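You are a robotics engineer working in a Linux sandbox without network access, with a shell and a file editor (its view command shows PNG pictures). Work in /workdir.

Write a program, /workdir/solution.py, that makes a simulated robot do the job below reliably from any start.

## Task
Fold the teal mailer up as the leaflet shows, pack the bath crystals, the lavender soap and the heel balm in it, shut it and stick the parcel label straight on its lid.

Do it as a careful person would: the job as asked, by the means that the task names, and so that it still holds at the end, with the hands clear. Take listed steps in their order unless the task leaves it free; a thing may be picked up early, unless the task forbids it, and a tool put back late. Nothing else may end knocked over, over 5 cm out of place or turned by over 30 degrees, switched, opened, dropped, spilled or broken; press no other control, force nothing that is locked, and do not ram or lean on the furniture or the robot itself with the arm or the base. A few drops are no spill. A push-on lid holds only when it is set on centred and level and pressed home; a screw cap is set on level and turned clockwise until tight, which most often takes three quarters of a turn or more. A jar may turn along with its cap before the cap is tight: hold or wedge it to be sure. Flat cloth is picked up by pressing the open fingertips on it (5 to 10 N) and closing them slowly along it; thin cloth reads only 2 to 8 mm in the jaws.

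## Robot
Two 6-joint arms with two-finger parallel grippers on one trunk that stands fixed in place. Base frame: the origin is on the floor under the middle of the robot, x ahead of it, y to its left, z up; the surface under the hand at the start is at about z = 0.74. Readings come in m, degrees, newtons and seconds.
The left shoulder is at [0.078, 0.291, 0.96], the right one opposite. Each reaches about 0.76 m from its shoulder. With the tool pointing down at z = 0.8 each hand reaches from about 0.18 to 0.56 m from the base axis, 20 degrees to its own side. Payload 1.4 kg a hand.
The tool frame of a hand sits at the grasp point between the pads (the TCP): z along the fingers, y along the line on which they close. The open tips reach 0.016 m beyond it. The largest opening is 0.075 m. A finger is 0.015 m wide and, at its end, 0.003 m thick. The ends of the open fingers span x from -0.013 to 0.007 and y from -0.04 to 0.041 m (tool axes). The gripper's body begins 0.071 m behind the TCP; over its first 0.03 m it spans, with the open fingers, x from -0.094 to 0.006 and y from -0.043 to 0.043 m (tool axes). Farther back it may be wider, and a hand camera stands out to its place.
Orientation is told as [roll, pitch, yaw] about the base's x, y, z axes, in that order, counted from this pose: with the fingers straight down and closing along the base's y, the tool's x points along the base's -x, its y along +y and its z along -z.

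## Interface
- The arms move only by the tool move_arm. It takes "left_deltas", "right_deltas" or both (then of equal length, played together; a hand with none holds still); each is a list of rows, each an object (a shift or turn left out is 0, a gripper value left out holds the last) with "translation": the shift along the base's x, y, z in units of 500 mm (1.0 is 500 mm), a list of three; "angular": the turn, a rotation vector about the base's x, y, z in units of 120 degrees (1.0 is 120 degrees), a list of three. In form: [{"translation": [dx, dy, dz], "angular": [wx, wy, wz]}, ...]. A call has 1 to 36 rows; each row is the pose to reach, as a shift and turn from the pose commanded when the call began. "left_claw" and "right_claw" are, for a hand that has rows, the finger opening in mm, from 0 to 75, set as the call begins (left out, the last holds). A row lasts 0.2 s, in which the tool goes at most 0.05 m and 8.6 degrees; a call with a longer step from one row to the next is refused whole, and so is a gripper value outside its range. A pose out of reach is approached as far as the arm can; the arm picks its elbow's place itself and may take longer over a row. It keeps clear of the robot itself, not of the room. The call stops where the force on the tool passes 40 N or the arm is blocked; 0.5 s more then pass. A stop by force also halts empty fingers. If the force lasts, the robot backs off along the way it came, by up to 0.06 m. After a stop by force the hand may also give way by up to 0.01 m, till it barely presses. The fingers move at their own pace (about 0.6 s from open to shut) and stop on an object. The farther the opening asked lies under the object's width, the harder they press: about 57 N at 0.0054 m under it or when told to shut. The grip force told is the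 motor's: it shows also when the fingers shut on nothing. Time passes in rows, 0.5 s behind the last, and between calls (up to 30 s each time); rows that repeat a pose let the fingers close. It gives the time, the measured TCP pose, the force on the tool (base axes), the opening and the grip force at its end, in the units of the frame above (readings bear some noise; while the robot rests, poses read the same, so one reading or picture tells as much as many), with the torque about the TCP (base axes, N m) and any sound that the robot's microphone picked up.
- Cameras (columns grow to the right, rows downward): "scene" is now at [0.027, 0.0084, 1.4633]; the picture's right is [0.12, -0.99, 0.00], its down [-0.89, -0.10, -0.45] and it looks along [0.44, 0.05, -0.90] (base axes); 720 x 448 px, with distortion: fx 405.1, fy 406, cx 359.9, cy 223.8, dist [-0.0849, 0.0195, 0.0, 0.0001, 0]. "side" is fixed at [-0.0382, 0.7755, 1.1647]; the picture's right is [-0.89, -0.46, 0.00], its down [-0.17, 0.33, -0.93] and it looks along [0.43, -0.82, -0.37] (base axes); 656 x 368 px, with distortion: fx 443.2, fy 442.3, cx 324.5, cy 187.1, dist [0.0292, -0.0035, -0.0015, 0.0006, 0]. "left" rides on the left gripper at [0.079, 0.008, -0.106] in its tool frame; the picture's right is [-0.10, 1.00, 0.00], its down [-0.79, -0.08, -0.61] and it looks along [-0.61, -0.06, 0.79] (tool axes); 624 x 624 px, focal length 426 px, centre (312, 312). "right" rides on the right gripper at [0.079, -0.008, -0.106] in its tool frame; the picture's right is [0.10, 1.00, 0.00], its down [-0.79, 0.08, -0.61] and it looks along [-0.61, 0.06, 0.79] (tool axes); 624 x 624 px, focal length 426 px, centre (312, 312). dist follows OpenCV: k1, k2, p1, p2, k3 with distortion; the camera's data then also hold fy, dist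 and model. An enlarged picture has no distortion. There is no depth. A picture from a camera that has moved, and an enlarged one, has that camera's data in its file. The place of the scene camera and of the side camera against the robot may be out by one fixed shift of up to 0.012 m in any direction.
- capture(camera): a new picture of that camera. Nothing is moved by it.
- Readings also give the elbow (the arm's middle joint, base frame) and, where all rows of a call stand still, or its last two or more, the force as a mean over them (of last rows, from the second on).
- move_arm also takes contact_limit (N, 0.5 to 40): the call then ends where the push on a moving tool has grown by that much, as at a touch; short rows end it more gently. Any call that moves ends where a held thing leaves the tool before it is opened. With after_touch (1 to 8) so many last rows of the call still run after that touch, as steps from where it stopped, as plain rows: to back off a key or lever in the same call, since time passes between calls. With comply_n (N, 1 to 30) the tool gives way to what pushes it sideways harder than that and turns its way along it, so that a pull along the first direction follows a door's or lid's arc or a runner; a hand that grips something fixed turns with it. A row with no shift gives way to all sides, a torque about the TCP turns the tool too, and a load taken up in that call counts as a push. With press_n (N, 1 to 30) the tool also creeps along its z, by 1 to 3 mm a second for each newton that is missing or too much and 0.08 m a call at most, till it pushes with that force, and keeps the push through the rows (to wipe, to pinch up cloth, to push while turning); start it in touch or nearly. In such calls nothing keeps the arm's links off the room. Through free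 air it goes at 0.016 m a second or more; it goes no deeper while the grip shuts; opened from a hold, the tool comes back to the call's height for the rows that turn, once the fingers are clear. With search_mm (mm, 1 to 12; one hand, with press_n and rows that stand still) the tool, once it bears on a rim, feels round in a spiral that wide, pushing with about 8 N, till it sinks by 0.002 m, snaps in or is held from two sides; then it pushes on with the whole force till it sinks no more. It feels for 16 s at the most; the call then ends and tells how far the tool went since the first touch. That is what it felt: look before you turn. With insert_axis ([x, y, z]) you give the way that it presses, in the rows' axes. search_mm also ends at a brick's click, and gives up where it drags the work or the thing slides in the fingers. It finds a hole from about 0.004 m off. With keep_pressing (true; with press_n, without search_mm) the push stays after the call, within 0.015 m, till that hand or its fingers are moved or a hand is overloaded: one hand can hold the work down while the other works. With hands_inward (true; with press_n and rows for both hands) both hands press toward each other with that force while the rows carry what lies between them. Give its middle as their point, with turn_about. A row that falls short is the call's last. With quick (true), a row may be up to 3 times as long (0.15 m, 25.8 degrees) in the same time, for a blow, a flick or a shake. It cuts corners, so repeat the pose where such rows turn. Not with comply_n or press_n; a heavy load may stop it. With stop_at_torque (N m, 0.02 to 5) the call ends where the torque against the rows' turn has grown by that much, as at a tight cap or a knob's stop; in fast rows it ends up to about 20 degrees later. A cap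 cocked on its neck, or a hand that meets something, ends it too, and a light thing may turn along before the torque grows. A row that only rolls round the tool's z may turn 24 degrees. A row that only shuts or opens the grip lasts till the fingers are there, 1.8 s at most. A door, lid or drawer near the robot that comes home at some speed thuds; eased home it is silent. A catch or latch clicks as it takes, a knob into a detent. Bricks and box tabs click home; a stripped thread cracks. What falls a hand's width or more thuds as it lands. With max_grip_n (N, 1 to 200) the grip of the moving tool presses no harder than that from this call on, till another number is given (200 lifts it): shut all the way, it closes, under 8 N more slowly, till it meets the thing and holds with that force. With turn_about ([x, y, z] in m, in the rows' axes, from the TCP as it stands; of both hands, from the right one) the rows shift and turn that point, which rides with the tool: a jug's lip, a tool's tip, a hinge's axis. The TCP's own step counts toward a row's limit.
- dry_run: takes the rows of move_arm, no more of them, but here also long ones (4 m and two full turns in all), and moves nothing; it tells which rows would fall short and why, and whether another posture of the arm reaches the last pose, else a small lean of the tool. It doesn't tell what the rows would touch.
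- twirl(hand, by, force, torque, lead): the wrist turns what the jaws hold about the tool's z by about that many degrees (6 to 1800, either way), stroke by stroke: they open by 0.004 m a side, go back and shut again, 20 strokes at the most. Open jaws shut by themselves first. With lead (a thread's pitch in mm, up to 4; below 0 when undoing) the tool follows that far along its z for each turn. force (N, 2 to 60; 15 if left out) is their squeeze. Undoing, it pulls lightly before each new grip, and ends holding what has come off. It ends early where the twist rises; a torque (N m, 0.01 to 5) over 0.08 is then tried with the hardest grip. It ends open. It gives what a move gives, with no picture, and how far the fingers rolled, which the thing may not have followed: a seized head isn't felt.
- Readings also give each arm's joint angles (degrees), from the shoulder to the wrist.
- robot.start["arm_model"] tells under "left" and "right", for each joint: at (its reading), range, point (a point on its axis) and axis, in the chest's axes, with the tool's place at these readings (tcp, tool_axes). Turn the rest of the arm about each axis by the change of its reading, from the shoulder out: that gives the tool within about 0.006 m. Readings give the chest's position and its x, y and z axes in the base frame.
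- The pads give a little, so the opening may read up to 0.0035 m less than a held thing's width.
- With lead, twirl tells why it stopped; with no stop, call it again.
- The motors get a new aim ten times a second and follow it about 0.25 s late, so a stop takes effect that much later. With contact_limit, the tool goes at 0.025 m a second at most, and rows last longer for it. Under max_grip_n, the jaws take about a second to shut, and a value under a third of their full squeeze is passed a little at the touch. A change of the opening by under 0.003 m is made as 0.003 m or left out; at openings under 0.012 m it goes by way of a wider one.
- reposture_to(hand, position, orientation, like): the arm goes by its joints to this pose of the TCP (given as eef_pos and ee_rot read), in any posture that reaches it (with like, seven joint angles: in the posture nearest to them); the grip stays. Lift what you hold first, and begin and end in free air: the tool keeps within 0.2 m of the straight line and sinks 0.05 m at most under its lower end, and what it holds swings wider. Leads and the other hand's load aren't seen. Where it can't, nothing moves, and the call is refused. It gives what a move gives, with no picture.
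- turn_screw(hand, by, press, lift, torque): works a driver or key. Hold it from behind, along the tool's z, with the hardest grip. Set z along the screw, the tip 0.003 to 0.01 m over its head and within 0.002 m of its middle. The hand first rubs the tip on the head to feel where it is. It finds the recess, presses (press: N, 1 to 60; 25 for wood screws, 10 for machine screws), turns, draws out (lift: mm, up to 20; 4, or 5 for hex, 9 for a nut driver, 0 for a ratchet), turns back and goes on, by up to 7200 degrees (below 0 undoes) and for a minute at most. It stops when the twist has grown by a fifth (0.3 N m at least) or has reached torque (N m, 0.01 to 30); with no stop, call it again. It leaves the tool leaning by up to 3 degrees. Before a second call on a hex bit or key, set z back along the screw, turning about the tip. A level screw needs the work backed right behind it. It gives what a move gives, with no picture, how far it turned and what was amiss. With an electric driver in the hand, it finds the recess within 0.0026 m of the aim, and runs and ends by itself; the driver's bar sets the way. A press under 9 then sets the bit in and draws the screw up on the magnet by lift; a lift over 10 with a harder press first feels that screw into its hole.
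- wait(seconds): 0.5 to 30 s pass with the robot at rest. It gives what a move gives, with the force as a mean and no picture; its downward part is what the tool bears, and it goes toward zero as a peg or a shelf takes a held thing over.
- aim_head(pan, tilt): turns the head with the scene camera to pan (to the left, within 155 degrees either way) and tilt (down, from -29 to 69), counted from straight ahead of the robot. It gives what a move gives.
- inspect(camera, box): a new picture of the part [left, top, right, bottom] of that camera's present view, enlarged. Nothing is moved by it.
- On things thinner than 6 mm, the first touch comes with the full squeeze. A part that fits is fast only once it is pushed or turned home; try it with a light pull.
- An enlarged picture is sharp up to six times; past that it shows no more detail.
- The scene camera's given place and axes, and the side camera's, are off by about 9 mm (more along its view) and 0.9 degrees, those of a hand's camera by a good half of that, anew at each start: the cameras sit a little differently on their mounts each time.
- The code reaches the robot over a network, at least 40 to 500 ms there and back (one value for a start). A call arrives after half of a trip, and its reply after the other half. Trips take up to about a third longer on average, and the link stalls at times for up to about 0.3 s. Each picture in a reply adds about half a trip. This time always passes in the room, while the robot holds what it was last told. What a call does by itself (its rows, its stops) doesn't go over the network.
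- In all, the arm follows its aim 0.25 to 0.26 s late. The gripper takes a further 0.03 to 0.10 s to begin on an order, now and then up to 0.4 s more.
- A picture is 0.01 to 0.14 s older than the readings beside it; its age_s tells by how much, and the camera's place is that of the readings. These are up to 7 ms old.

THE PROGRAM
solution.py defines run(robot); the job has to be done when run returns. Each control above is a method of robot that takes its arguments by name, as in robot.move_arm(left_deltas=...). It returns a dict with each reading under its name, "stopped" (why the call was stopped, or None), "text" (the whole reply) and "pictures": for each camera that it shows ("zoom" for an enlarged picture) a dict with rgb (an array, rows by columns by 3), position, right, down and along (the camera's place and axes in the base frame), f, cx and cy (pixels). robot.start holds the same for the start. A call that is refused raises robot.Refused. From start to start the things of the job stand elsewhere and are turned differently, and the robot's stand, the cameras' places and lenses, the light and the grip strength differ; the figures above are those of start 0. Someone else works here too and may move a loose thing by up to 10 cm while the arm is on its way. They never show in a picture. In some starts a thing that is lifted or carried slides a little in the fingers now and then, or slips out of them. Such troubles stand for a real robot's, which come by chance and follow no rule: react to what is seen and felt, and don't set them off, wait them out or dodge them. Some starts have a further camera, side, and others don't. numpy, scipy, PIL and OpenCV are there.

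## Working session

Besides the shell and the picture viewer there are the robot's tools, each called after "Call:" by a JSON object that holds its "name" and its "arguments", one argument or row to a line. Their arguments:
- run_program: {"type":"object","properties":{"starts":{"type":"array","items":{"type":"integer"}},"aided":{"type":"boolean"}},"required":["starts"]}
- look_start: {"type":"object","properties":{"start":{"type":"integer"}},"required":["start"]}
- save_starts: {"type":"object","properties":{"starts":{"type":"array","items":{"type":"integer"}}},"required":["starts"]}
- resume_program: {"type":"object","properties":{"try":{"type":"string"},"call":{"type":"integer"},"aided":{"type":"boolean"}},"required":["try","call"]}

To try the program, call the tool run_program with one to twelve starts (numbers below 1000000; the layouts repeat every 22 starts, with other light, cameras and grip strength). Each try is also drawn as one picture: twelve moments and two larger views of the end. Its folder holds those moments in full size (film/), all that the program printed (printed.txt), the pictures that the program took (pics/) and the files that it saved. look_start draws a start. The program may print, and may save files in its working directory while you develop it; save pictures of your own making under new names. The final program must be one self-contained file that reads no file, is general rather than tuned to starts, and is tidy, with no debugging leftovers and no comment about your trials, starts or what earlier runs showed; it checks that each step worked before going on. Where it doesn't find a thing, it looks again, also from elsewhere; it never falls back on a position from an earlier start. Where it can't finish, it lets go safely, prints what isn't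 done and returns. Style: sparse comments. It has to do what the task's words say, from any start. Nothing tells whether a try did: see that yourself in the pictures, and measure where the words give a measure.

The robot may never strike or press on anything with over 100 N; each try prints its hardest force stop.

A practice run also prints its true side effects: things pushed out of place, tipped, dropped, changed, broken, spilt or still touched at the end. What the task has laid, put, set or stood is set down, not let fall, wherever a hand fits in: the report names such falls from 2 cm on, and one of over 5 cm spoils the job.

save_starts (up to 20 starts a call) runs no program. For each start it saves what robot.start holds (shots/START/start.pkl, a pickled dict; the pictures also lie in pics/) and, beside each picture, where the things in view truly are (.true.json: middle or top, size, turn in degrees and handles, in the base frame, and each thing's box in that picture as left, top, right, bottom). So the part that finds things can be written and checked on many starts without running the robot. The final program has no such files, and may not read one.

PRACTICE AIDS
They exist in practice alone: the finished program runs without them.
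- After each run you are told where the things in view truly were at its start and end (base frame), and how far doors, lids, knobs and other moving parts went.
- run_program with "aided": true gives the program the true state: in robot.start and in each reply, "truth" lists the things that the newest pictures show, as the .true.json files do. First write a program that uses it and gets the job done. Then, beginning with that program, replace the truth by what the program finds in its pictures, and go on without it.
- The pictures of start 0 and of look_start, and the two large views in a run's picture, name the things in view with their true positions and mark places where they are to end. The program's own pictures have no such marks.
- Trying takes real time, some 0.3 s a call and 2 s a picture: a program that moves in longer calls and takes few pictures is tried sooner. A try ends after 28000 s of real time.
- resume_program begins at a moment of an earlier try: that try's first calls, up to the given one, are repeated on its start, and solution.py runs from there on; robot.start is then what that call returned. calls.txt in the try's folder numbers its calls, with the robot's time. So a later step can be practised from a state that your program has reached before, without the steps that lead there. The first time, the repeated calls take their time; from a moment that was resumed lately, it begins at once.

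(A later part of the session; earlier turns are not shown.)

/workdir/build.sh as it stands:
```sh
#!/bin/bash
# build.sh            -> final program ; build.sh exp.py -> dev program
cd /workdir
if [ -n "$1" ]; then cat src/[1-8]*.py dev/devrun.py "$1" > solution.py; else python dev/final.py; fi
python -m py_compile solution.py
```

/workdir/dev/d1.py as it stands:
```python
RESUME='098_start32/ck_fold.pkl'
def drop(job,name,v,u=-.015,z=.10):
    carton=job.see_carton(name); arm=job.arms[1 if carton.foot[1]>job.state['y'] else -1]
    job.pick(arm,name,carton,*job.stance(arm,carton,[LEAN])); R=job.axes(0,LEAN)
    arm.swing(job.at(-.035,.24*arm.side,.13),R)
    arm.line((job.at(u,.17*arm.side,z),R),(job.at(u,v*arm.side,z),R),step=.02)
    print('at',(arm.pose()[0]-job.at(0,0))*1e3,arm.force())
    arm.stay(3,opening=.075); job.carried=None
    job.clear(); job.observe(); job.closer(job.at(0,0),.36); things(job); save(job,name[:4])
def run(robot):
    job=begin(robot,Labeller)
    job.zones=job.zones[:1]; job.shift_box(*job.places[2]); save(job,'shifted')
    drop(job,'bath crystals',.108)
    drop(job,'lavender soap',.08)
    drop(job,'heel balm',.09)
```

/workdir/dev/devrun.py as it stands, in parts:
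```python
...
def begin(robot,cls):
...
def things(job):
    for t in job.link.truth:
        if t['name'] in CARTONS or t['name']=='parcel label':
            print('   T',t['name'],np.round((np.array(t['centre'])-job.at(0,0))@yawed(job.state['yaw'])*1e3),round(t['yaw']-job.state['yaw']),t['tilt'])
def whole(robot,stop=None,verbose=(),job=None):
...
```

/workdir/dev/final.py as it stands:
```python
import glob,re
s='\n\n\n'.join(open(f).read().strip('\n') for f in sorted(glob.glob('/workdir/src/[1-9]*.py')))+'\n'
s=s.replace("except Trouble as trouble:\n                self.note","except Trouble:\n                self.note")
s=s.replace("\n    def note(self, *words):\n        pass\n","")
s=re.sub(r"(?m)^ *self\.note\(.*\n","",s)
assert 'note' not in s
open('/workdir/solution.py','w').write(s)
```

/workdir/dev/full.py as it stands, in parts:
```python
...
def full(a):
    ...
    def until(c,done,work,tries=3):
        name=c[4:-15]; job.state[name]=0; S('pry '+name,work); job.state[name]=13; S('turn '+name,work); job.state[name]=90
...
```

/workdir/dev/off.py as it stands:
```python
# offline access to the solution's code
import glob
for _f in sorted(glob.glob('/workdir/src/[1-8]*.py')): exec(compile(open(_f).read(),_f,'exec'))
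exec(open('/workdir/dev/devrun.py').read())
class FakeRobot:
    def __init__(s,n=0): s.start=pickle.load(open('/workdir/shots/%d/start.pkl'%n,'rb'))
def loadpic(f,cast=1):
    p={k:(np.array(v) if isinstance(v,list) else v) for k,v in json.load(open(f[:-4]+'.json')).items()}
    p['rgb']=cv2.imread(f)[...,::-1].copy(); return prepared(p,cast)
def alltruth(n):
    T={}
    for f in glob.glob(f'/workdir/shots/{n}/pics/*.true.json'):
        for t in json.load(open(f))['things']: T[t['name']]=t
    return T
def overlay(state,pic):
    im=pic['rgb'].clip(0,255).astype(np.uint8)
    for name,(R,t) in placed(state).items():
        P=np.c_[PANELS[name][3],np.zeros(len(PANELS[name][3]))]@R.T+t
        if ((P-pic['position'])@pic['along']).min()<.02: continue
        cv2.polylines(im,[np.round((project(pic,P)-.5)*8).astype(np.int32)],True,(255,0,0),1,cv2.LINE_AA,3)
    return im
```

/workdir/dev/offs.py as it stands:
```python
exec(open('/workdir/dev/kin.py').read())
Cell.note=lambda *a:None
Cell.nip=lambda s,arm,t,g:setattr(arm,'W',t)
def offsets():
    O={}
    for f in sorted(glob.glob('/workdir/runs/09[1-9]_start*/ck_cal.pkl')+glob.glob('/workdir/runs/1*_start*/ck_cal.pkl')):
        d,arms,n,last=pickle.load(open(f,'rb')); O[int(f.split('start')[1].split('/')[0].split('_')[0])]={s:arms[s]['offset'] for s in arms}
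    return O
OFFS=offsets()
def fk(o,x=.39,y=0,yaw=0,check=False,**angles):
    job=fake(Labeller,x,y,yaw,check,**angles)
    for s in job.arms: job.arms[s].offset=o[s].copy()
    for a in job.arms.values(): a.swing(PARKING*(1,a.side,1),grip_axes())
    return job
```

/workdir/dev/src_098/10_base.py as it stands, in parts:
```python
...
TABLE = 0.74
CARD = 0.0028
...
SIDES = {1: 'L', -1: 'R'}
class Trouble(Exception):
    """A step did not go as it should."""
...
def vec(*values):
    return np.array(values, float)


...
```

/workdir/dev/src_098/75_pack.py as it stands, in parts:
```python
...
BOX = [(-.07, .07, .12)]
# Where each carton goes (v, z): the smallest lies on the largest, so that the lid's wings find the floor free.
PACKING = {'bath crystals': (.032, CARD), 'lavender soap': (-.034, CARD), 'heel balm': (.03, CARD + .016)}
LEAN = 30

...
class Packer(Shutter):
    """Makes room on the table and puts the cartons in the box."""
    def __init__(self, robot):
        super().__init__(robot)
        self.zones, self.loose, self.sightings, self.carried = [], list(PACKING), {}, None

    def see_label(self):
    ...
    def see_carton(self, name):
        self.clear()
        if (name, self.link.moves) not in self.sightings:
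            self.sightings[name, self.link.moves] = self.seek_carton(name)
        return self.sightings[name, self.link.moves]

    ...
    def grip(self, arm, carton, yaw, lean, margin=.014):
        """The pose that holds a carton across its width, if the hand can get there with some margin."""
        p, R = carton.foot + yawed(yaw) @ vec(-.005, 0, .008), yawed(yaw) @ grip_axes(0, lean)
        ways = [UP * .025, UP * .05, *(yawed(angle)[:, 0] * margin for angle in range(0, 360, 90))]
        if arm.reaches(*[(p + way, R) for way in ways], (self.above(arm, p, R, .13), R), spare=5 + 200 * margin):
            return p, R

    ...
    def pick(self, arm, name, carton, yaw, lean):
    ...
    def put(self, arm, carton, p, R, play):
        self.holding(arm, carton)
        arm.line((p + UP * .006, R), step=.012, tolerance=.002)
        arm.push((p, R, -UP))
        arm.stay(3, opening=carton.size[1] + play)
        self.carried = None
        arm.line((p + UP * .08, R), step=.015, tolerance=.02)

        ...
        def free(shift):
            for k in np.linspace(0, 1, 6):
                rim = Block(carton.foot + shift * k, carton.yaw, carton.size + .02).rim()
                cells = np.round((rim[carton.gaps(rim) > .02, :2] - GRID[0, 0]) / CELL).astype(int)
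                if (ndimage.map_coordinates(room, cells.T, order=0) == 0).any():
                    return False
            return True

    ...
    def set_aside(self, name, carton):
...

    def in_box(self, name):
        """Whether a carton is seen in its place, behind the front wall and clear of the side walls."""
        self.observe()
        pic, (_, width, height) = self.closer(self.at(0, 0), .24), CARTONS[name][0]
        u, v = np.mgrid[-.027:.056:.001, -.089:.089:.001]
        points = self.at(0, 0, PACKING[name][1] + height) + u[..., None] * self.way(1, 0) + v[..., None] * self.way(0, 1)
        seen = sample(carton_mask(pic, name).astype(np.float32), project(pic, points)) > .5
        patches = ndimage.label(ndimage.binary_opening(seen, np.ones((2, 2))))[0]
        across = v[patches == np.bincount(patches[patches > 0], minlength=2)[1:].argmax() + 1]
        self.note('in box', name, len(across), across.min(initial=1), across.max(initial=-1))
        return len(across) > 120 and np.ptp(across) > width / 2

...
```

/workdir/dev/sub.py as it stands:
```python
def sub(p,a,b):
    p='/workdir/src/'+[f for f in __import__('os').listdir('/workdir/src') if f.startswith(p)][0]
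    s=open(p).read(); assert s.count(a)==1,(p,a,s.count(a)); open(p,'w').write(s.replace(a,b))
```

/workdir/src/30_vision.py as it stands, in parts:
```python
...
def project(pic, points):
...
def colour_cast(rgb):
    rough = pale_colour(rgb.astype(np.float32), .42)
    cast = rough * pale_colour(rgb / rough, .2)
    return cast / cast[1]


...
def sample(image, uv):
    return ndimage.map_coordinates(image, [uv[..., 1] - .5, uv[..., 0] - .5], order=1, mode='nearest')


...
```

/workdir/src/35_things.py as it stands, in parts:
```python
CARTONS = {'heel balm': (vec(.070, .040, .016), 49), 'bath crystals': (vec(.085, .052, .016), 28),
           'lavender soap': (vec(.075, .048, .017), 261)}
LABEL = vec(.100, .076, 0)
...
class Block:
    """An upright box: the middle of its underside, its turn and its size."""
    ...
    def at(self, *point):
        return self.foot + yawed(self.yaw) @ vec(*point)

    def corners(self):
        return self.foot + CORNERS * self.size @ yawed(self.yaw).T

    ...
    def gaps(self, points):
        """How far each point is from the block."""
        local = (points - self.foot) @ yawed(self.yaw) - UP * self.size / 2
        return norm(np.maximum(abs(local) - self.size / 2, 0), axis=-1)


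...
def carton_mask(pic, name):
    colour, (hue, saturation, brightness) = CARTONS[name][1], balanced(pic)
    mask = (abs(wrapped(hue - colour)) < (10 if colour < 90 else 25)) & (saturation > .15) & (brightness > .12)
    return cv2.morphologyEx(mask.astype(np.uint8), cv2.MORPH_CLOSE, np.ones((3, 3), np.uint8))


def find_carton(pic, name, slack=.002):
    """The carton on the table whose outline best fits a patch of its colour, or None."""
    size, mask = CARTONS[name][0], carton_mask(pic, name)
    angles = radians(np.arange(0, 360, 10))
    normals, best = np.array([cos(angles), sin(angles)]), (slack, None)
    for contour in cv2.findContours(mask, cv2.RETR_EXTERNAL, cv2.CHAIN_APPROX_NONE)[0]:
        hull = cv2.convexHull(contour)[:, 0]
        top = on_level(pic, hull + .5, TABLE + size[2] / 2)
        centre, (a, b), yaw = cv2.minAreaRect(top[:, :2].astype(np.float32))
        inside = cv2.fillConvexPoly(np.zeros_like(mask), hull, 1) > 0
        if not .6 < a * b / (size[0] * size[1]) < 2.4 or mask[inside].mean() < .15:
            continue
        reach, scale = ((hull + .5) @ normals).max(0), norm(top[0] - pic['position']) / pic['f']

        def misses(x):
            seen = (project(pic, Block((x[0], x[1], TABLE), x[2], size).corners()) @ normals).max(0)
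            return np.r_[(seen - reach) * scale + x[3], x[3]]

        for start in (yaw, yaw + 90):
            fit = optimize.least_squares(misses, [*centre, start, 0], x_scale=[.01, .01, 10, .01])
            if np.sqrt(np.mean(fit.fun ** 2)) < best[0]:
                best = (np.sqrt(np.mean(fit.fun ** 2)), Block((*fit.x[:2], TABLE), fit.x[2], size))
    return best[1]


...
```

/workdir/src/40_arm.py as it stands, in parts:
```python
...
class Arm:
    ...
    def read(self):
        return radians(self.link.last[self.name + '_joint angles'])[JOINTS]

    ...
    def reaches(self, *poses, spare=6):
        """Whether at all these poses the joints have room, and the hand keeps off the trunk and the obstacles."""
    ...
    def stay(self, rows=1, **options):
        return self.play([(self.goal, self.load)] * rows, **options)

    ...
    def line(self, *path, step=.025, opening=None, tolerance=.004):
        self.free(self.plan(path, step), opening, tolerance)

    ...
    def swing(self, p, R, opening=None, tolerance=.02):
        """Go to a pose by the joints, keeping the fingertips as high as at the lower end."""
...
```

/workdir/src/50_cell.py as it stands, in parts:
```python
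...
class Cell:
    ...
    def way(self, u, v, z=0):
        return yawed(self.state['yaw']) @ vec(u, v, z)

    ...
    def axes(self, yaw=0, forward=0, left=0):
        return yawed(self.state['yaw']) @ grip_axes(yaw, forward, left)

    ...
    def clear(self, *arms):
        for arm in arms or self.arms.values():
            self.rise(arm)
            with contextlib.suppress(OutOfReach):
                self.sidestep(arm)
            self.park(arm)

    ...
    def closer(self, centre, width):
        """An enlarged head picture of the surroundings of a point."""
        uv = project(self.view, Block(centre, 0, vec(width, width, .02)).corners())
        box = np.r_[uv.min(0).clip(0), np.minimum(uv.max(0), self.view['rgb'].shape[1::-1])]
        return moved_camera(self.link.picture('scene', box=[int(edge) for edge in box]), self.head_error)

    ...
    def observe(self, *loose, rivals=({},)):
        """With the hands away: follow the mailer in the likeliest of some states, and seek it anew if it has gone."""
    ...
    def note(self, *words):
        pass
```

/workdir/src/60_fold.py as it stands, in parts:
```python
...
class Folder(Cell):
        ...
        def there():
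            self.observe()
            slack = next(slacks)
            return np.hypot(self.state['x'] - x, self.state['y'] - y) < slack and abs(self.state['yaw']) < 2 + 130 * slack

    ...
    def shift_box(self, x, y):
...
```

View /workdir/runs/103_start32/pics/666_zoom.png

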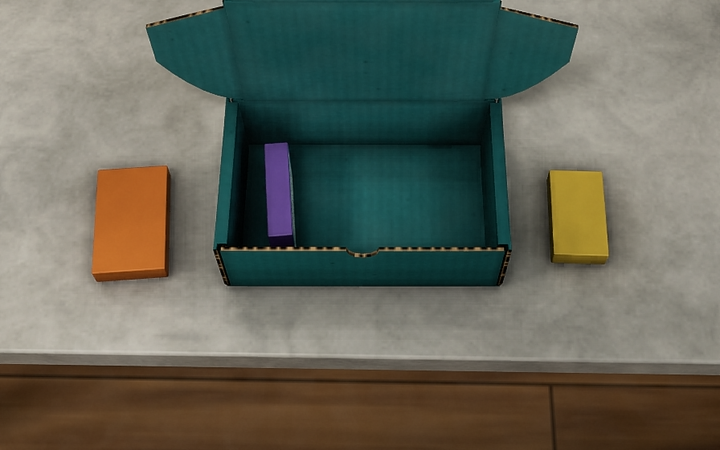

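```bash
cd /workdir; grep -h "in box" runs/09[4-9]*/log.txt | awk '$(NF-2)>0{print $(NF-2), $(NF-1), $NF, $4}' | sort -n | head -8; grep -h "in box" runs/09[4-9]*/log.txt | awk '$(NF-2)>0 && $4=="bath"{print $(NF-1), $NF}' | sort -n | sed -n '1,4p;$p'
cp -r src dev/src_099
python3 - <<'EOF'
exec(open('/workdir/dev/sub.py').read())
sub('35','''    """The carton on the table whose outline best fits a patch of its colour, or None."""
    size, mask =''','''    """The carton on the table, flat or on its long edge, whose outline best fits a patch of its colour, or None."""
    size, mask =''')
sub('35','''        if not .6 < a * b''','''        if not .35 < a * b''')
sub('35','''        def misses(x):
            seen = (project(pic, Block((x[0], x[1], TABLE), x[2], size).corners()) @ normals).max(0)
            return np.r_[(seen - reach) * scale + x[3], x[3]]

        for start in (yaw, yaw + 90):
            fit = optimize.least_squares(misses, [*centre, start, 0], x_scale=[.01, .01, 10, .01])
            if np.sqrt(np.mean(fit.fun ** 2)) < best[0]:
                best = (np.sqrt(np.mean(fit.fun ** 2)), Block((*fit.x[:2], TABLE), fit.x[2], size))
''','''        def misses(x, shape):
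            seen = (project(pic, Block((x[0], x[1], TABLE), x[2], shape).corners()) @ normals).max(0)
            return np.r_[(seen - reach) * scale + x[3], x[3]]

        for shape, doubt in ((size, 1), (size[[0, 2, 1]], 1.8)):
            for start in (yaw, yaw + 90):
                fit = optimize.least_squares(misses, [*centre, start, 0], x_scale=[.01, .01, 10, .01], args=[shape])
                misfit = doubt * np.sqrt(np.mean(fit.fun ** 2))
                if misfit < best[0]:
                    best = (misfit, Block((*fit.x[:2], TABLE), fit.x[2], shape))
''')
sub('35','''CARTONS = {'heel balm': (vec(.070, .040, .016), 49), 'bath crystals': (vec(.085, .052, .016), 28),
           'lavender soap': (vec(.075, .048, .017), 261)}''','''CARTONS = {'bath crystals': (vec(.085, .052, .016), 28), 'lavender soap': (vec(.075, .048, .017), 261),
           'heel balm': (vec(.070, .040, .016), 49)}''')
sub('75','''# Where each carton goes (v, z): the smallest lies on the largest, so that the lid's wings find the floor free.
PACKING = {'bath crystals': (.032, CARD), 'lavender soap': (-.034, CARD), 'heel balm': (.03, CARD + .016)}
''','''# Where (v) a carton may go in the box so that the lid's wings find the floor free.
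SLOTS = (.032, -.034, .016, -.017, 0)
SPAN = np.arange(-.089, .089, .001)
''')
sub('75','''list(PACKING), {}, None
''','''list(CARTONS), {}, None
        self.heap = np.full(len(SPAN), CARD)
''')
sub('75','''vec(-.005, 0, .008), yawed''','''vec(-.005, 0, carton.size[2] / 2), yawed''')
s=open('/workdir/src/75_pack.py').read()
s=s[:s.index('    def in_box')]+'''    def extent(self, pic, name, start, end):
        """From which v to which a carton's colour shows on a strip behind the line of the front wall, or None."""
        u, v = np.mgrid[-.027:.056:.001, start:end:.001]
        points = self.at(0, 0, .025) + u[..., None] * self.way(1, 0) + v[..., None] * self.way(0, 1)
        seen = sample(carton_mask(pic, name).astype(np.float32), project(pic, points)) > .5
        patches = ndimage.label(ndimage.binary_opening(seen, np.ones((2, 2))))[0]
        across = v[patches == np.bincount(patches[patches > 0], minlength=2)[1:].argmax() + 1]
        self.note('extent', name, start, len(across), across.min(initial=1), across.max(initial=-1))
        if len(across) > 250 and np.ptp(across) > .012:
            return across.min(), across.max()

    def in_box(self, name):
        """Whether a carton is seen in the box; if so, it is added to the heights of what lies there."""
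        self.observe()
        seen, (_, width, height) = self.extent(self.closer(self.at(0, 0), .24), name, SPAN[0], SPAN[-1]), CARTONS[name][0]
        if seen:
            under = (SPAN >= seen[0]) & (SPAN <= seen[1])
            self.heap = np.maximum(self.heap, under * (np.median(self.heap[under]) + (height if np.ptp(seen) > .7 * width else width)))
        return seen

    def slot(self, carton):
        """The lowest place (v, z) in the box where a carton lies level and the fingers have room."""
        places = [(v, self.heap[abs(SPAN - v) < carton.size[1] / 2 + .009].max()) for v in SLOTS]
        places = [(v, z) for v, z in places if self.heap[abs(SPAN - v) < .008].min() > z - .003 and z + carton.size[2] < .058]
        if not places:
            raise Trouble('there is no room left in the mailer')
        return min(places, key=lambda place: place[1])

    def stow(self, name, x, y):
        crowded = [side for side in SIDES if self.extent(self.view, name, side * .125 - .025, side * .125 + .025)]
        if crowded:
            self.shift_box(x, y - .035 * crowded[0])
        carton = self.see_carton(name)
        if Block(self.at(0, 0), self.state['yaw'], vec(.12, .2, .06)).gaps(carton.foot) == 0:
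            raise Trouble(f'the {name} lies askew on the mailer')
        arm = self.arms[1 if carton.foot[1] > self.state['y'] else -1]
        stance, R = self.stance(arm, carton, [LEAN]), self.axes(0, LEAN)
        if not stance:
            return self.set_aside(name, carton)
        (v, z), half = self.slot(carton), carton.size[2] / 2
        self.note('slot', name, carton.size, v, z)
        self.pick(arm, name, carton, *stance)
        arm.swing(self.at(-.035, .24 * arm.side, .13), R)
        arm.line((self.at(-.015, .17 * arm.side, .097 + half), R), (self.at(-.015, v, .097 + half), R),
                 (self.at(-.006, v, .077 + half), R), step=.02)
        self.put(arm, carton, self.at(-.005, v, z + half), R, .009)

    def pack(self, place):
        self.zones = self.zones[:1]
        for name in CARTONS:
            self.shift_box(*place)
            self.until(f'the {name} is not in the mailer', lambda: self.in_box(name), lambda: self.stow(name, *place), 6)
            self.loose.remove(name)
'''
open('/workdir/src/75_pack.py','w').write(s)
EOF
grep -n PACKING src/* dev/*.py | head; cat dev/full.py | head -60
```

```text
4 0.029 0.030 heel
10 -0.035 -0.031 heel
671 0.011 0.051 heel
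675 0.010 0.050 heel
703 0.010 0.051 heel
706 0.005 0.047 heel
706 0.010 0.051 heel
726 0.009 0.051 heel
0.004 0.056
0.005 0.058
0.006 0.058
0.007 0.059
0.011 0.063
dev/final_099.py:1443:PACKING = {'bath crystals': (.032, CARD), 'lavender soap': (-.034, CARD), 'heel balm': (.03, CARD + .016)}
dev/final_099.py:1463:        self.zones, self.loose, self.sightings, self.carried = [], list(PACKING), {}, None
dev/final_099.py:1633:        points = self.at(0, 0, PACKING[name][1] + height) + u[..., None] * self.way(1, 0) + v[..., None] * self.way(0, 1)
dev/final_099.py:1640:        carton, (v, z) = self.see_carton(name), PACKING[name]
dev/final_099.py:1654:        for name in PACKING:
dev/plan.py:36:        for k in PACKING:
# offline replay of the folding near the feeder: reach + gap to the feeder
exec(open('/workdir/dev/offs.py').read())
from multiprocessing import Pool
def full(a):
    n,dx,dy=a; T=alltruth(n); m=tstate(list(T.values())); out=[]
    job=fk(OFFS[list(OFFS)[n%len(OFFS)]],m['x'],m['y'],m['yaw'])
    t=T['parcel label']; label=Block(t['centre'],t['yaw']+90,LABEL)
    edge=bt0(prepared(FakeRobot(n).start['pictures']['scene']))[1]
    job.link.obstacles=[Block(label.at(.034,0,-FEEDER[2]),label.yaw,FEEDER),Block(label.at(0,0,-FEEDER[2]),label.yaw,LABEL+UP*FEEDER[2])]
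    globals()['bare_table']=lambda p:(0,edge); job.see_label=lambda:label; job.observe=lambda *a,**k:1
    ears,walls,box=job.plan_places()
    def watch(a,p,R):
        C=hand_cloud(a.W)[0]@R.T+p; LOG['f']=min(LOG['f'],*[b.gaps(C).min() for b in job.link.obstacles])
    job.watch=watch
    def S(name,f):
        LOG.update(gap=1,rows=0,calls=0,near={},f=1)
        try: f(); job.clear()
        except Trouble as e:
            out.append(name+'!'+str(e)[4:50])
            for arm in job.arms.values(): arm.goal=arm.solve(PARKING*(1,arm.side,1),grip_axes()); arm.load=NO_LOAD
        if LOG['gap']<.004: out.append(name+' gap%.0f'%(LOG['gap']*1e3))
        if LOG['f']<.012: out.append(name+' f%.0f'%(LOG['f']*1e3))
    Arm.width=lambda s:s.W+.02
    S('slide',lambda:job.slide(*ears)); job.state.update(x=ears[0]+dx,y=ears[1]+dy,yaw=0)
    job.bring=lambda *a:None
    def until(c,done,work,tries=3):
        name=c[4:-15]; job.state[name]=0; S('pry '+name,work); job.state[name]=13; S('turn '+name,work); job.state[name]=90
    job.until=until; side = 1 if ears[1] < .075 else -1
    job.stand_up(ears, side, 'front', (-.059, .055*side), .063, .19, (0, .2, .4), (.052, .075), 27, 147)
    for s in SIDES: job.state['front ear'+SIDES[s]]=0; S('twist%d'%s,lambda:job.twist(s))
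    for side in SIDES: job.stand_up(ears, side, 'back ear' + SIDES[side], (.085, .095 * side), .054, .059, (.3, .42, .55, .7), (.02, .13), 33, 152)
    S('slide2',lambda:job.slide(*walls)); job.state.update(x=walls[0]+dx/2,y=walls[1]+dy/2,yaw=0)
    for s,arm in job.arms.items(): S('inner%d'%s,lambda:job.pry(arm,'inner'+SIDES[s],(0,.168*s),.0605,(.25,.4,.55)))
    Arm.width=lambda s:.009
    def click(): job.link.clicks+=1; return [0,0,0]
    Arm.force=lambda s:click()
    S('rollL',lambda:(job.raise_back(-1),job.roll(1))); S('rollR',lambda:(job.clamp(1,.005),job.roll(-1)))
    job.until=lambda c,d,w,*a:w(); job.settle_at=lambda x,y,s,w:w()
    S('shift',lambda:job.shift_box(*box)); job.state.update(x=box[0]+dx,y=dy,lid=-3)
    S('wingL',lambda:job.fold_wing(1)); S('wingR',lambda:job.fold_wing(-1)); S('tuck',lambda:job.fold_tuck(1))
    job.state.update(lid=91,tuck=89); sk=[]
    S('peel',lambda:sk.append(job.peel(label))); S('lay',lambda:job.lay(sk[0]))
    return '%d %s (%.2f,%.2f) (%.2f,%.2f) '%(n,a[1:],*ears,*walls)+'; '.join(o for o in out if not o.startswith('peel f'))
bt0=bare_table
if __name__=='__main__':
    with Pool(2) as p:
        for r in p.map(full,[(n,.007,-.007) for n in range(22)]+[(n,0,0) for n in(8,18)]): print(r)
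```

```bash
cd /workdir; sed -i 's/PACKING/CARTONS/' dev/plan.py; cat > /tmp/t2.py <<'EOF'
exec(open('/workdir/dev/offs.py').read())
for x in (.38,.39,.40,.42):
  for y0 in (0,.035,.045):
    bad=[]
    for k in list(OFFS)[:8]:
      for side in (1,-1):
        job=fk(OFFS[k],x,-y0*side,0); arm=job.arms[side]; R=job.axes(0,LEAN)
        for v in SLOTS[:2]:
          for half in (.008,.026):
            pts=[job.at(-.035,.24*side,.13),job.at(-.015,.17*side,.097+half),job.at(-.015,v,.097+half),job.at(-.006,v,.077+half),job.at(-.005,v,.003+half),job.at(-.005,v,.003+half+.096)]
            r=[i for i,p in enumerate(pts) if not arm.reaches((p,R),spare=2)]
            if r: bad.append((side,v,half,r))
    print(x,y0,len(bad),bad[:4])
EOF
python3 /tmp/t2.py; grep -h "places" runs/098*/log.txt | cut -c1-100
cat > /tmp/t3.py <<'EOF'
exec(open('/workdir/dev/off.py').read())
from multiprocessing import Pool
ns=dict(globals()); exec(open('/workdir/dev/src_099/35_things.py').read(),ns); old=ns['find_carton']
def one(d):
    out=[]
    for f in sorted(glob.glob(d+'/pics/*.png')):
        if 'side' in f: continue
        p=loadpic(f,colour_cast(cv2.imread(f)[...,::-1]))
        for name in CARTONS:
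            a,b=old(p,name,.003),find_carton(p,name,.003)
            if (a is None)!=(b is None) or (a and (norm(a.foot-b.foot)>.001 or b.size[2]>.02)):
                out.append((f[9:],name,a and a.foot.round(3),b and (b.foot.round(3),b.size)))
    return out
with Pool(2) as P:
    for o in P.imap(one,sorted(glob.glob('/workdir/shots/*'))):
        for l in o: print(*l)
EOF
time python3 /tmp/t3.py
```

```text
0.38 0 0 []
0.38 0.035 0 []
0.38 0.045 0 []
0.39 0 0 []
0.39 0.035 0 []
0.39 0.045 0 []
0.4 0 0 []
0.4 0.035 0 []
0.4 0.045 0 []
0.42 0 0 []
0.42 0.035 0 []
0.42 0.045 0 []
57 places 0.222 [0.39 0.03 0.  ] [0.38 0.03 0.  ] [0.39 0.   0.  ] 
51 places 0.266 [0.41 0.02 0.  ] [0.4  0.02 0.  ] [0.39 0.   0.  ] 
51 places 0.266 [0.41 0.02 0.  ] [0.39 0.05 0.  ] [0.39 0.   0.  ] 
53 places 0.278 [0.38 0.02 0.  ] [0.37 0.02 0.  ] [0.39 0.   0.  ] 
51 places 0.266 [0.41 0.02 0.  ] [0.4  0.02 0.  ] [0.39 0.   0.  ] 
51 places 0.274 [0.38 0.02 0.  ] [0.37 0.02 0.  ] [0.39 0.   0.  ] 
54 places 0.234 [0.38 0.05 0.  ] [0.37 0.05 0.  ] [0.39 0.   0.  ] 
51 places 0.266 [0.41 0.02 0.  ] [0.4  0.02 0.  ] [0.39 0.   0.  ] 
54 places 0.234 [0.39 0.03 0.  ] [0.38 0.03 0.  ] [0.39 0.   0.  ] 
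48 places 0.274 [0.37 0.11 0.  ] [0.36 0.11 0.  ] [0.39 0.   0.  ] 
54 places 0.266 [0.37 0.02 0.  ] [0.36 0.02 0.  ] [0.39 0.   0.  ] 
51 places 0.266 [0.41 0.03 0.  ] [0.4  0.03 0.  ] [0.39 0.   0.  ] 
real	1m32.244s
user	2m50.385s
sys	0m3.739s
```

```bash
cd /workdir; cat > dev/dropper.py <<'EOF'
_pick=Packer.pick
def _dropping(job,arm,name,carton,*a):
    _pick(job,arm,name,carton,*a)
    if DROPS.get(name):
        v=DROPS[name].pop(0); R=job.axes(0,LEAN); u,z=-.015,.105
        arm.swing(job.at(-.035,.24*arm.side,.13),R)
        arm.line((job.at(u,.17*arm.side,z),R),(job.at(u,v*arm.side,z),R),step=.02)
        arm.stay(3,opening=.075); job.clear(); job.observe(); things(job)
        raise Trouble('dropped at %.3f'%v)
Packer.pick=_dropping
def run(robot):
    job=begin(robot,Labeller); job.heap=np.full(len(SPAN),CARD); job.loose=list(CARTONS)
    whole(robot,job=job,stop=STOP)
EOF
(echo "RESUME='102_start32/ck_shifted.pkl'; STOP='close'; DROPS={'bath crystals':[.128,.138],'lavender soap':[.126,.066],'heel balm':[.122,.1]}"; cat dev/dropper.py) > dev/d3.py; ./build.sh dev/d3.py
```

```text
(no output)
```

Call:
{"name": "resume_program", "arguments": {
  "try": "102_start32",
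  "call": 550,
  "aided": true
}}

```text
start 32: the program ran to its end; ended at 2008 s after 477 calls; force stops 0; side effects: gift soap was dropped, not set down; lavender soap was let fall 6 cm into its place; picture: runs/104_start32/film.png
truly, at the start (base frame, m): teal mailer middle [0.444, 0.052, 0.741], turned -88.0 degrees; bath crystals middle [0.583, 0.31, 0.748], turned 137.0 degrees; teal mailer inside top [0.448, 0.053, 0.743], turned -88.0 degrees; lavender soap middle [0.416, 0.357, 0.748], turned 74.0 degrees; heel balm middle [0.434, -0.247, 0.748], turned -126.0 degrees; parcel label middle [0.551, -0.366, 0.815], turned -120.0 degrees; teal mailer left front ear middle [0.351, 0.171, 0.741], turned to -0.0 degrees (shut 90.0, open 0.0); teal mailer left outer wall middle [0.44, 0.182, 0.741], turned to -0.0 degrees (shut 90.0, open 0.0); teal mailer left wall top middle [0.438, 0.217, 0.741], turned to 0.0 degrees (shut 90.0, open 0.0); teal mailer left inner wall middle [0.437, 0.251, 0.741], turned to 0.0 degrees (shut 90.0, open 0.0); teal mailer front wall middle [0.354, 0.049, 0.741], turned to 0.0 degrees (shut 90.0, open 0.0); teal mailer left back ear middle [0.529, 0.177, 0.741], turned to 0.0 degrees (shut 90.0, open 0.0); teal mailer back wall middle [0.535, 0.055, 0.741], turned to -0.0 degrees (shut 90.0, open 0.0); teal mailer right front ear middle [0.359, -0.072, 0.741], turned to -0.0 degrees (shut 90.0, open 0.0); teal mailer left lid wing middle [0.62, 0.169, 0.741], turned to 0.0 degrees (shut 90.0, open 0.0); teal mailer right outer wall middle [0.448, -0.078, 0.741], turned to -0.0 degrees (shut 90.0, open 0.0)
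truly, at the end (base frame, m): teal mailer middle [0.367, 0.007, 0.741], turned -88.0 degrees; bath crystals middle [0.363, 0.046, 0.751], turned -178.0 degrees; lavender soap middle [0.362, 0.054, 0.786], turned 6.0 degrees; parcel label middle [0.551, -0.366, 0.815], turned -120.0 degrees; label feeder middle [0.579, -0.382, 0.777], turned -120.0 degrees; teal mailer left wall top middle [0.364, 0.102, 0.805], turned to 86.8 degrees (shut 90.0, open 0.0); teal mailer right wall top middle [0.37, -0.088, 0.805], turned to 88.0 degrees (shut 90.0, open 0.0); teal mailer left outer wall middle [0.364, 0.105, 0.773], turned to 89.6 degrees (shut 90.0, open 0.0); teal mailer left lid wing middle [0.363, 0.093, 0.791], turned to 91.6 degrees (shut 90.0, open 0.0); teal mailer right outer wall middle [0.37, -0.092, 0.773], turned to 89.6 degrees (shut 90.0, open 0.0); teal mailer right lid wing middle [0.368, -0.081, 0.791], turned to 88.9 degrees (shut 90.0, open 0.0); teal mailer left inner wall middle [0.364, 0.098, 0.774], turned to 92.5 degrees (shut 90.0, open 0.0); teal mailer right inner wall middle [0.37, -0.085, 0.774], turned to 91.3 degrees (shut 90.0, open 0.0); teal mailer right back ear middle [0.403, -0.087, 0.772], turned to 89.5 degrees (shut 90.0, open 0.0)
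truly, parts that move: teal mailer left front ear turns from 90 (shut) to 0 (open) degrees: -0 at the start, -0 to 90 on the way, 89.5 at the end; teal mailer left outer wall turns from 90 (shut) to 0 (open) degrees: -0 at the start, -0 to 90.4 on the way, 89.6 at the end; teal mailer left wall top turns from 90 (shut) to 0 (open) degrees: 0 at the start, 0 to 88.8 on the way, 86.8 at the end; teal mailer left inner wall turns from 90 (shut) to 0 (open) degrees: 0 at the start, 0 to 92.5 on the way, 92.5 at the end; teal mailer front wall turns from 90 (shut) to 0 (open) degrees: 0 at the start, 0 to 89.6 on the way, 89.2 at the end; teal mailer left back ear turns from 90 (shut) to 0 (open) degrees: 0 at the start, 0 to 0 on the way, 0 at the end; teal mailer back wall turns from 90 (shut) to 0 (open) degrees: -0 at the start, -0 to 91.2 on the way, 89.4 at the end; teal mailer right front ear turns from 90 (shut) to 0 (open) degrees: -0 at the start, -0 to 89.8 on the way, 89.5 at the end
-13.895141733616171 @(392,6,-0)
935 angle lid 19.066 true 17.5230625143801 @(381,4,-1)
935 angle lid 19.034 true 17.5230625143801 @(381,4,-1)
959 WATCH front 87 close until shut follow follow push play
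964 WATCH front 89 close until shut stay play play
973 side [(np.float64(0.5263157894736842), np.float64(50.21011707102895)), (np.float64(0.8939393939393939), np.float64(78.87642239013073)), (np.float64(0.8939393939393939), np.float64(78.99508537179489)), (np.float64(0.5154185022026432), np.float64(89.39221209217857))] 
976 angle lid 78.995 true 79.5969611793846 @(365,3,1)
990 side [(np.float64(0.30434782608695654), np.float64(50.096326481409434)), (np.float64(0.898989898989899), np.float64(79.76642242835726)), (np.float64(0.9040404040404041), np.float64(79.83084413814974)), (np.float64(0.4730290456431535), np.float64(89.70879815996715))] 
993 angle lid 79.831 true 80.16329675463544 @(364,3,1)
1007 side [(np.float64(0.5631578947368421), np.float64(50.19887261042091)), (np.float64(0.923469387755102), np.float64(80.46063907376302)), (np.float64(0.9285714285714286), np.float64(80.57181901313857)), (np.float64(0.9289340101522843), np.float64(80.69382037536369))] 
1010 angle lid 80.694 true 80.82350261973221 @(364,3,1)
1024 side [(np.float64(0.5585106382978723), np.float64(50.184385402255046)), (np.float64(0.9137055837563451), np.float64(80.82009708486869)), (np.float64(0.9187817258883249), np.float64(80.89047646708453)), (np.float64(0.9187817258883249), np.float64(81.00126332209551))] 
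1027 angle lid 81.001 true 80.82350261973221 @(364,3,1)
FAILED 1027 Trouble('the lid is not shut') (367,7,2.0) lid=81 wingL=92 wingR=89
  File "solution.py", line 1893, in whole
    f(); job.stage=i; save(job,name)
    ~^^
  File "solution.py", line 1887, in <lambda>
    ('close',lambda:job.close(job.places[2])),('stick',lambda:job.stick(job.places[2]))]
                    ~~~~~~~~~^^^^^^^^^^^^^^^
  File "solution.py", line 1450, in close
    self.until('the lid is not shut', lambda: self.lid_angle() > 86,
    ~~~~~~~~~~^^^^^^^^^^^^^^^^^^^^^^^^^^^^^^^^^^^^^^^^^^^^^^^^^^^^^^
               lambda: self.shut(1) if self.state['lid'] < 68 else self.press_lid(1), 4)
               ^^^^^^^^^^^^^^^^^^^^^^^^^^^^^^^^^^^^^^^^^^^^^^^^^^^^^^^^^^^^^^^^^^^^^^^^^
  File "solution.py", line 854, in until
    raise Trouble(complaint)

   T bath crystals [-1. 43. 11.] -179 0
   T lavender soap [-2. 51. 46.] 5 90
   T heel balm [  5. -30.  11.] -180 180
   T parcel label [ 183. -371.   75.] -121 0
```

```bash
cd /workdir; grep -v WATCH runs/104_start32/film.png >/dev/null 2>&1; grep -v -E "WATCH|T parcel|angle|side \[" runs/104_start32/printed.txt | cut -c1-140 | head -90
```

```text
552 extent bath crystals -0.089 0 1.000 -1.000 
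552 extent bath crystals 0.100 0 1.000 -1.000 
552 extent bath crystals -0.150 0 1.000 -1.000 
553 slot bath crystals [0.085 0.052 0.016] 0.032 0.003 
556 pick bath crystals [0.5842 0.302  0.74  ] 135.741 [ 0.0001 -0.0034  0.    ] 135.595 
   T bath crystals [ -6. 139.   8.] -180 0
   T lavender soap [-34. 447.   8.] 26 0
   T heel balm [  32. -387.    8.] 166 0
569 TROUBLE dropped at 0.128 (393,7,1.0) 
570 extent bath crystals -0.089 0 1.000 -1.000 
570 extent bath crystals 0.100 814 0.106 0.149 
570 extent bath crystals -0.150 0 1.000 -1.000 
588 slot bath crystals [0.085 0.052 0.016] 0.032 0.003 
591 pick bath crystals [0.3832 0.138  0.74  ] 179.478 [-0.0015 -0.0007  0.    ] 179.667 
   T bath crystals [ -9. 145.   8.] -181 0
   T lavender soap [-27. 482.   8.] 25 0
   T heel balm [  28. -353.    8.] 165 0
603 TROUBLE dropped at 0.138 (393,-27,2.0) 
604 extent bath crystals -0.089 0 1.000 -1.000 
604 extent bath crystals 0.100 962 0.109 0.149 
604 extent bath crystals -0.150 0 1.000 -1.000 
605 slot bath crystals [0.085 0.052 0.016] 0.032 0.003 
608 pick bath crystals [0.377  0.1093 0.74  ] 179.273 [-0.0007 -0.0008  0.    ] 179.526 
627 extent bath crystals -0.089 945 0.015 0.067 
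645 extent lavender soap -0.089 0 1.000 -1.000 
645 extent lavender soap 0.100 0 1.000 -1.000 
645 extent lavender soap -0.150 0 1.000 -1.000 
646 slot lavender soap [0.075 0.048 0.017] -0.034 0.003 
649 pick lavender soap [0.3617 0.447  0.74  ] 25.311 [-0.007 -0.003  0.   ] 25.750 
   T bath crystals [-0. 45. 11.] -179 0
   T lavender soap [-12. 143.   8.] 4 0
   T heel balm [  36. -384.    8.] 167 0
662 TROUBLE dropped at 0.126 (394,4,0.0) 
663 extent lavender soap -0.089 0 1.000 -1.000 
663 extent lavender soap 0.100 592 0.110 0.149 
663 extent lavender soap -0.150 0 1.000 -1.000 
681 slot lavender soap [0.075 0.048 0.017] -0.034 0.003 
684 pick lavender soap [0.3797 0.1394 0.74  ] 1.839 [-0.0013 -0.0007  0.    ] 1.959 
   T bath crystals [ 0. 44. 11.] -180 0
   T lavender soap [-3. 54. 43.] 5 90
   T heel balm [  31. -350.    8.] 165 0
698 TROUBLE dropped at 0.066 (392,-30,2.0) 
699 extent lavender soap -0.089 1538 0.040 0.063 
717 extent heel balm -0.089 0 1.000 -1.000 
717 extent heel balm 0.100 0 1.000 -1.000 
717 extent heel balm -0.150 0 1.000 -1.000 
718 slot heel balm [0.07  0.04  0.016] -0.034 0.003 
721 pick heel balm [ 0.4121 -0.3883  0.74  ] 165.535 [-0.009   0.0006  0.    ] 165.359 
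   T bath crystals [ 0. 44. 11.] -179 0
   T lavender soap [-5. 54. 43.] 5 90
   T heel balm [  -1. -117.    8.] -178 0
733 TROUBLE dropped at 0.122 (395,5,1.0) 
734 extent heel balm -0.089 0 1.000 -1.000 
734 extent heel balm 0.100 0 1.000 -1.000 
734 extent heel balm -0.150 630 -0.143 -0.108 
752 slot heel balm [0.07  0.04  0.016] -0.034 0.003 
755 pick heel balm [ 0.385  -0.1203  0.74  ] 0.778 [-0.0053 -0.0018  0.    ] 0.385 
767 TROUBLE dropped at 0.100 () 
768 extent heel balm -0.089 0 1.000 -1.000 
768 extent heel balm 0.100 0 1.000 -1.000 
768 extent heel balm -0.150 1960 -0.150 -0.110 
769 slot heel balm [0.07  0.04  0.016] -0.034 0.003 
773 pick heel balm [ 0.3766 -0.0963  0.74  ] 176.660 [-0.0036 -0.003   0.    ] 176.138 
776 TROUBLE the right hand has no proper hold () 
783 extent heel balm -0.089 0 1.000 -1.000 
783 extent heel balm 0.100 0 1.000 -1.000 
783 extent heel balm -0.150 0 1.000 -1.000 
784 slot heel balm [0.07  0.04  0.016] -0.034 0.003 
787 pick heel balm [ 0.37   -0.1067  0.74  ] 178.642 [-0.0034 -0.0015  0.    ] 178.256 
804 extent heel balm -0.089 2272 -0.053 -0.014 
CK pack 804 | est (433,78,4.3)  | true (434,82,5.0) 
   T bath crystals [-1. 43. 11.] -179 0
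   T lavender soap [-7. 52. 43.] 6 90
   T heel balm [  2. -28.  11.] -179 180
FAILED 1027 Trouble('the lid is not shut') (367,7,2.0) lid=81 wingL=92 wingR=89
  File "solution.py", line 1893, in whole
    f(); job.stage=i; save(job,name)
    ~^^
  File "solution.py", line 1887, in <lambda>
    ('close',lambda:job.close(job.places[2])),('stick',lambda:job.stick(job.places[2]))]
                    ~~~~~~~~~^^^^^^^^^^^^^^^
  File "solution.py", line 1450, in close
    ~~~~~~~~~~^^^^^^^^^^^^^^^^^^^^^^^^^^^^^^^^^^^^^^^^^^^^^^^^^^^^^^
               lambda: self.shut(1) if self.state['lid'] < 68 else self.press_lid(1), 4)
               ^^^^^^^^^^^^^^^^^^^^^^^^^^^^^^^^^^^^^^^^^^^^^^^^^^^^^^^^^^^^^^^^^^^^^^^^^
  File "solution.py", line 854, in until
    raise Trouble(complaint)

   T bath crystals [-1. 43. 11.] -179 0
   T lavender soap [-2. 51. 46.] 5 90
```

```bash
cd /workdir; ./build.sh; grep -n "note\|PACKING" solution.py | head; cp solution.py dev/final_105.py
```

```text
(no output)
```

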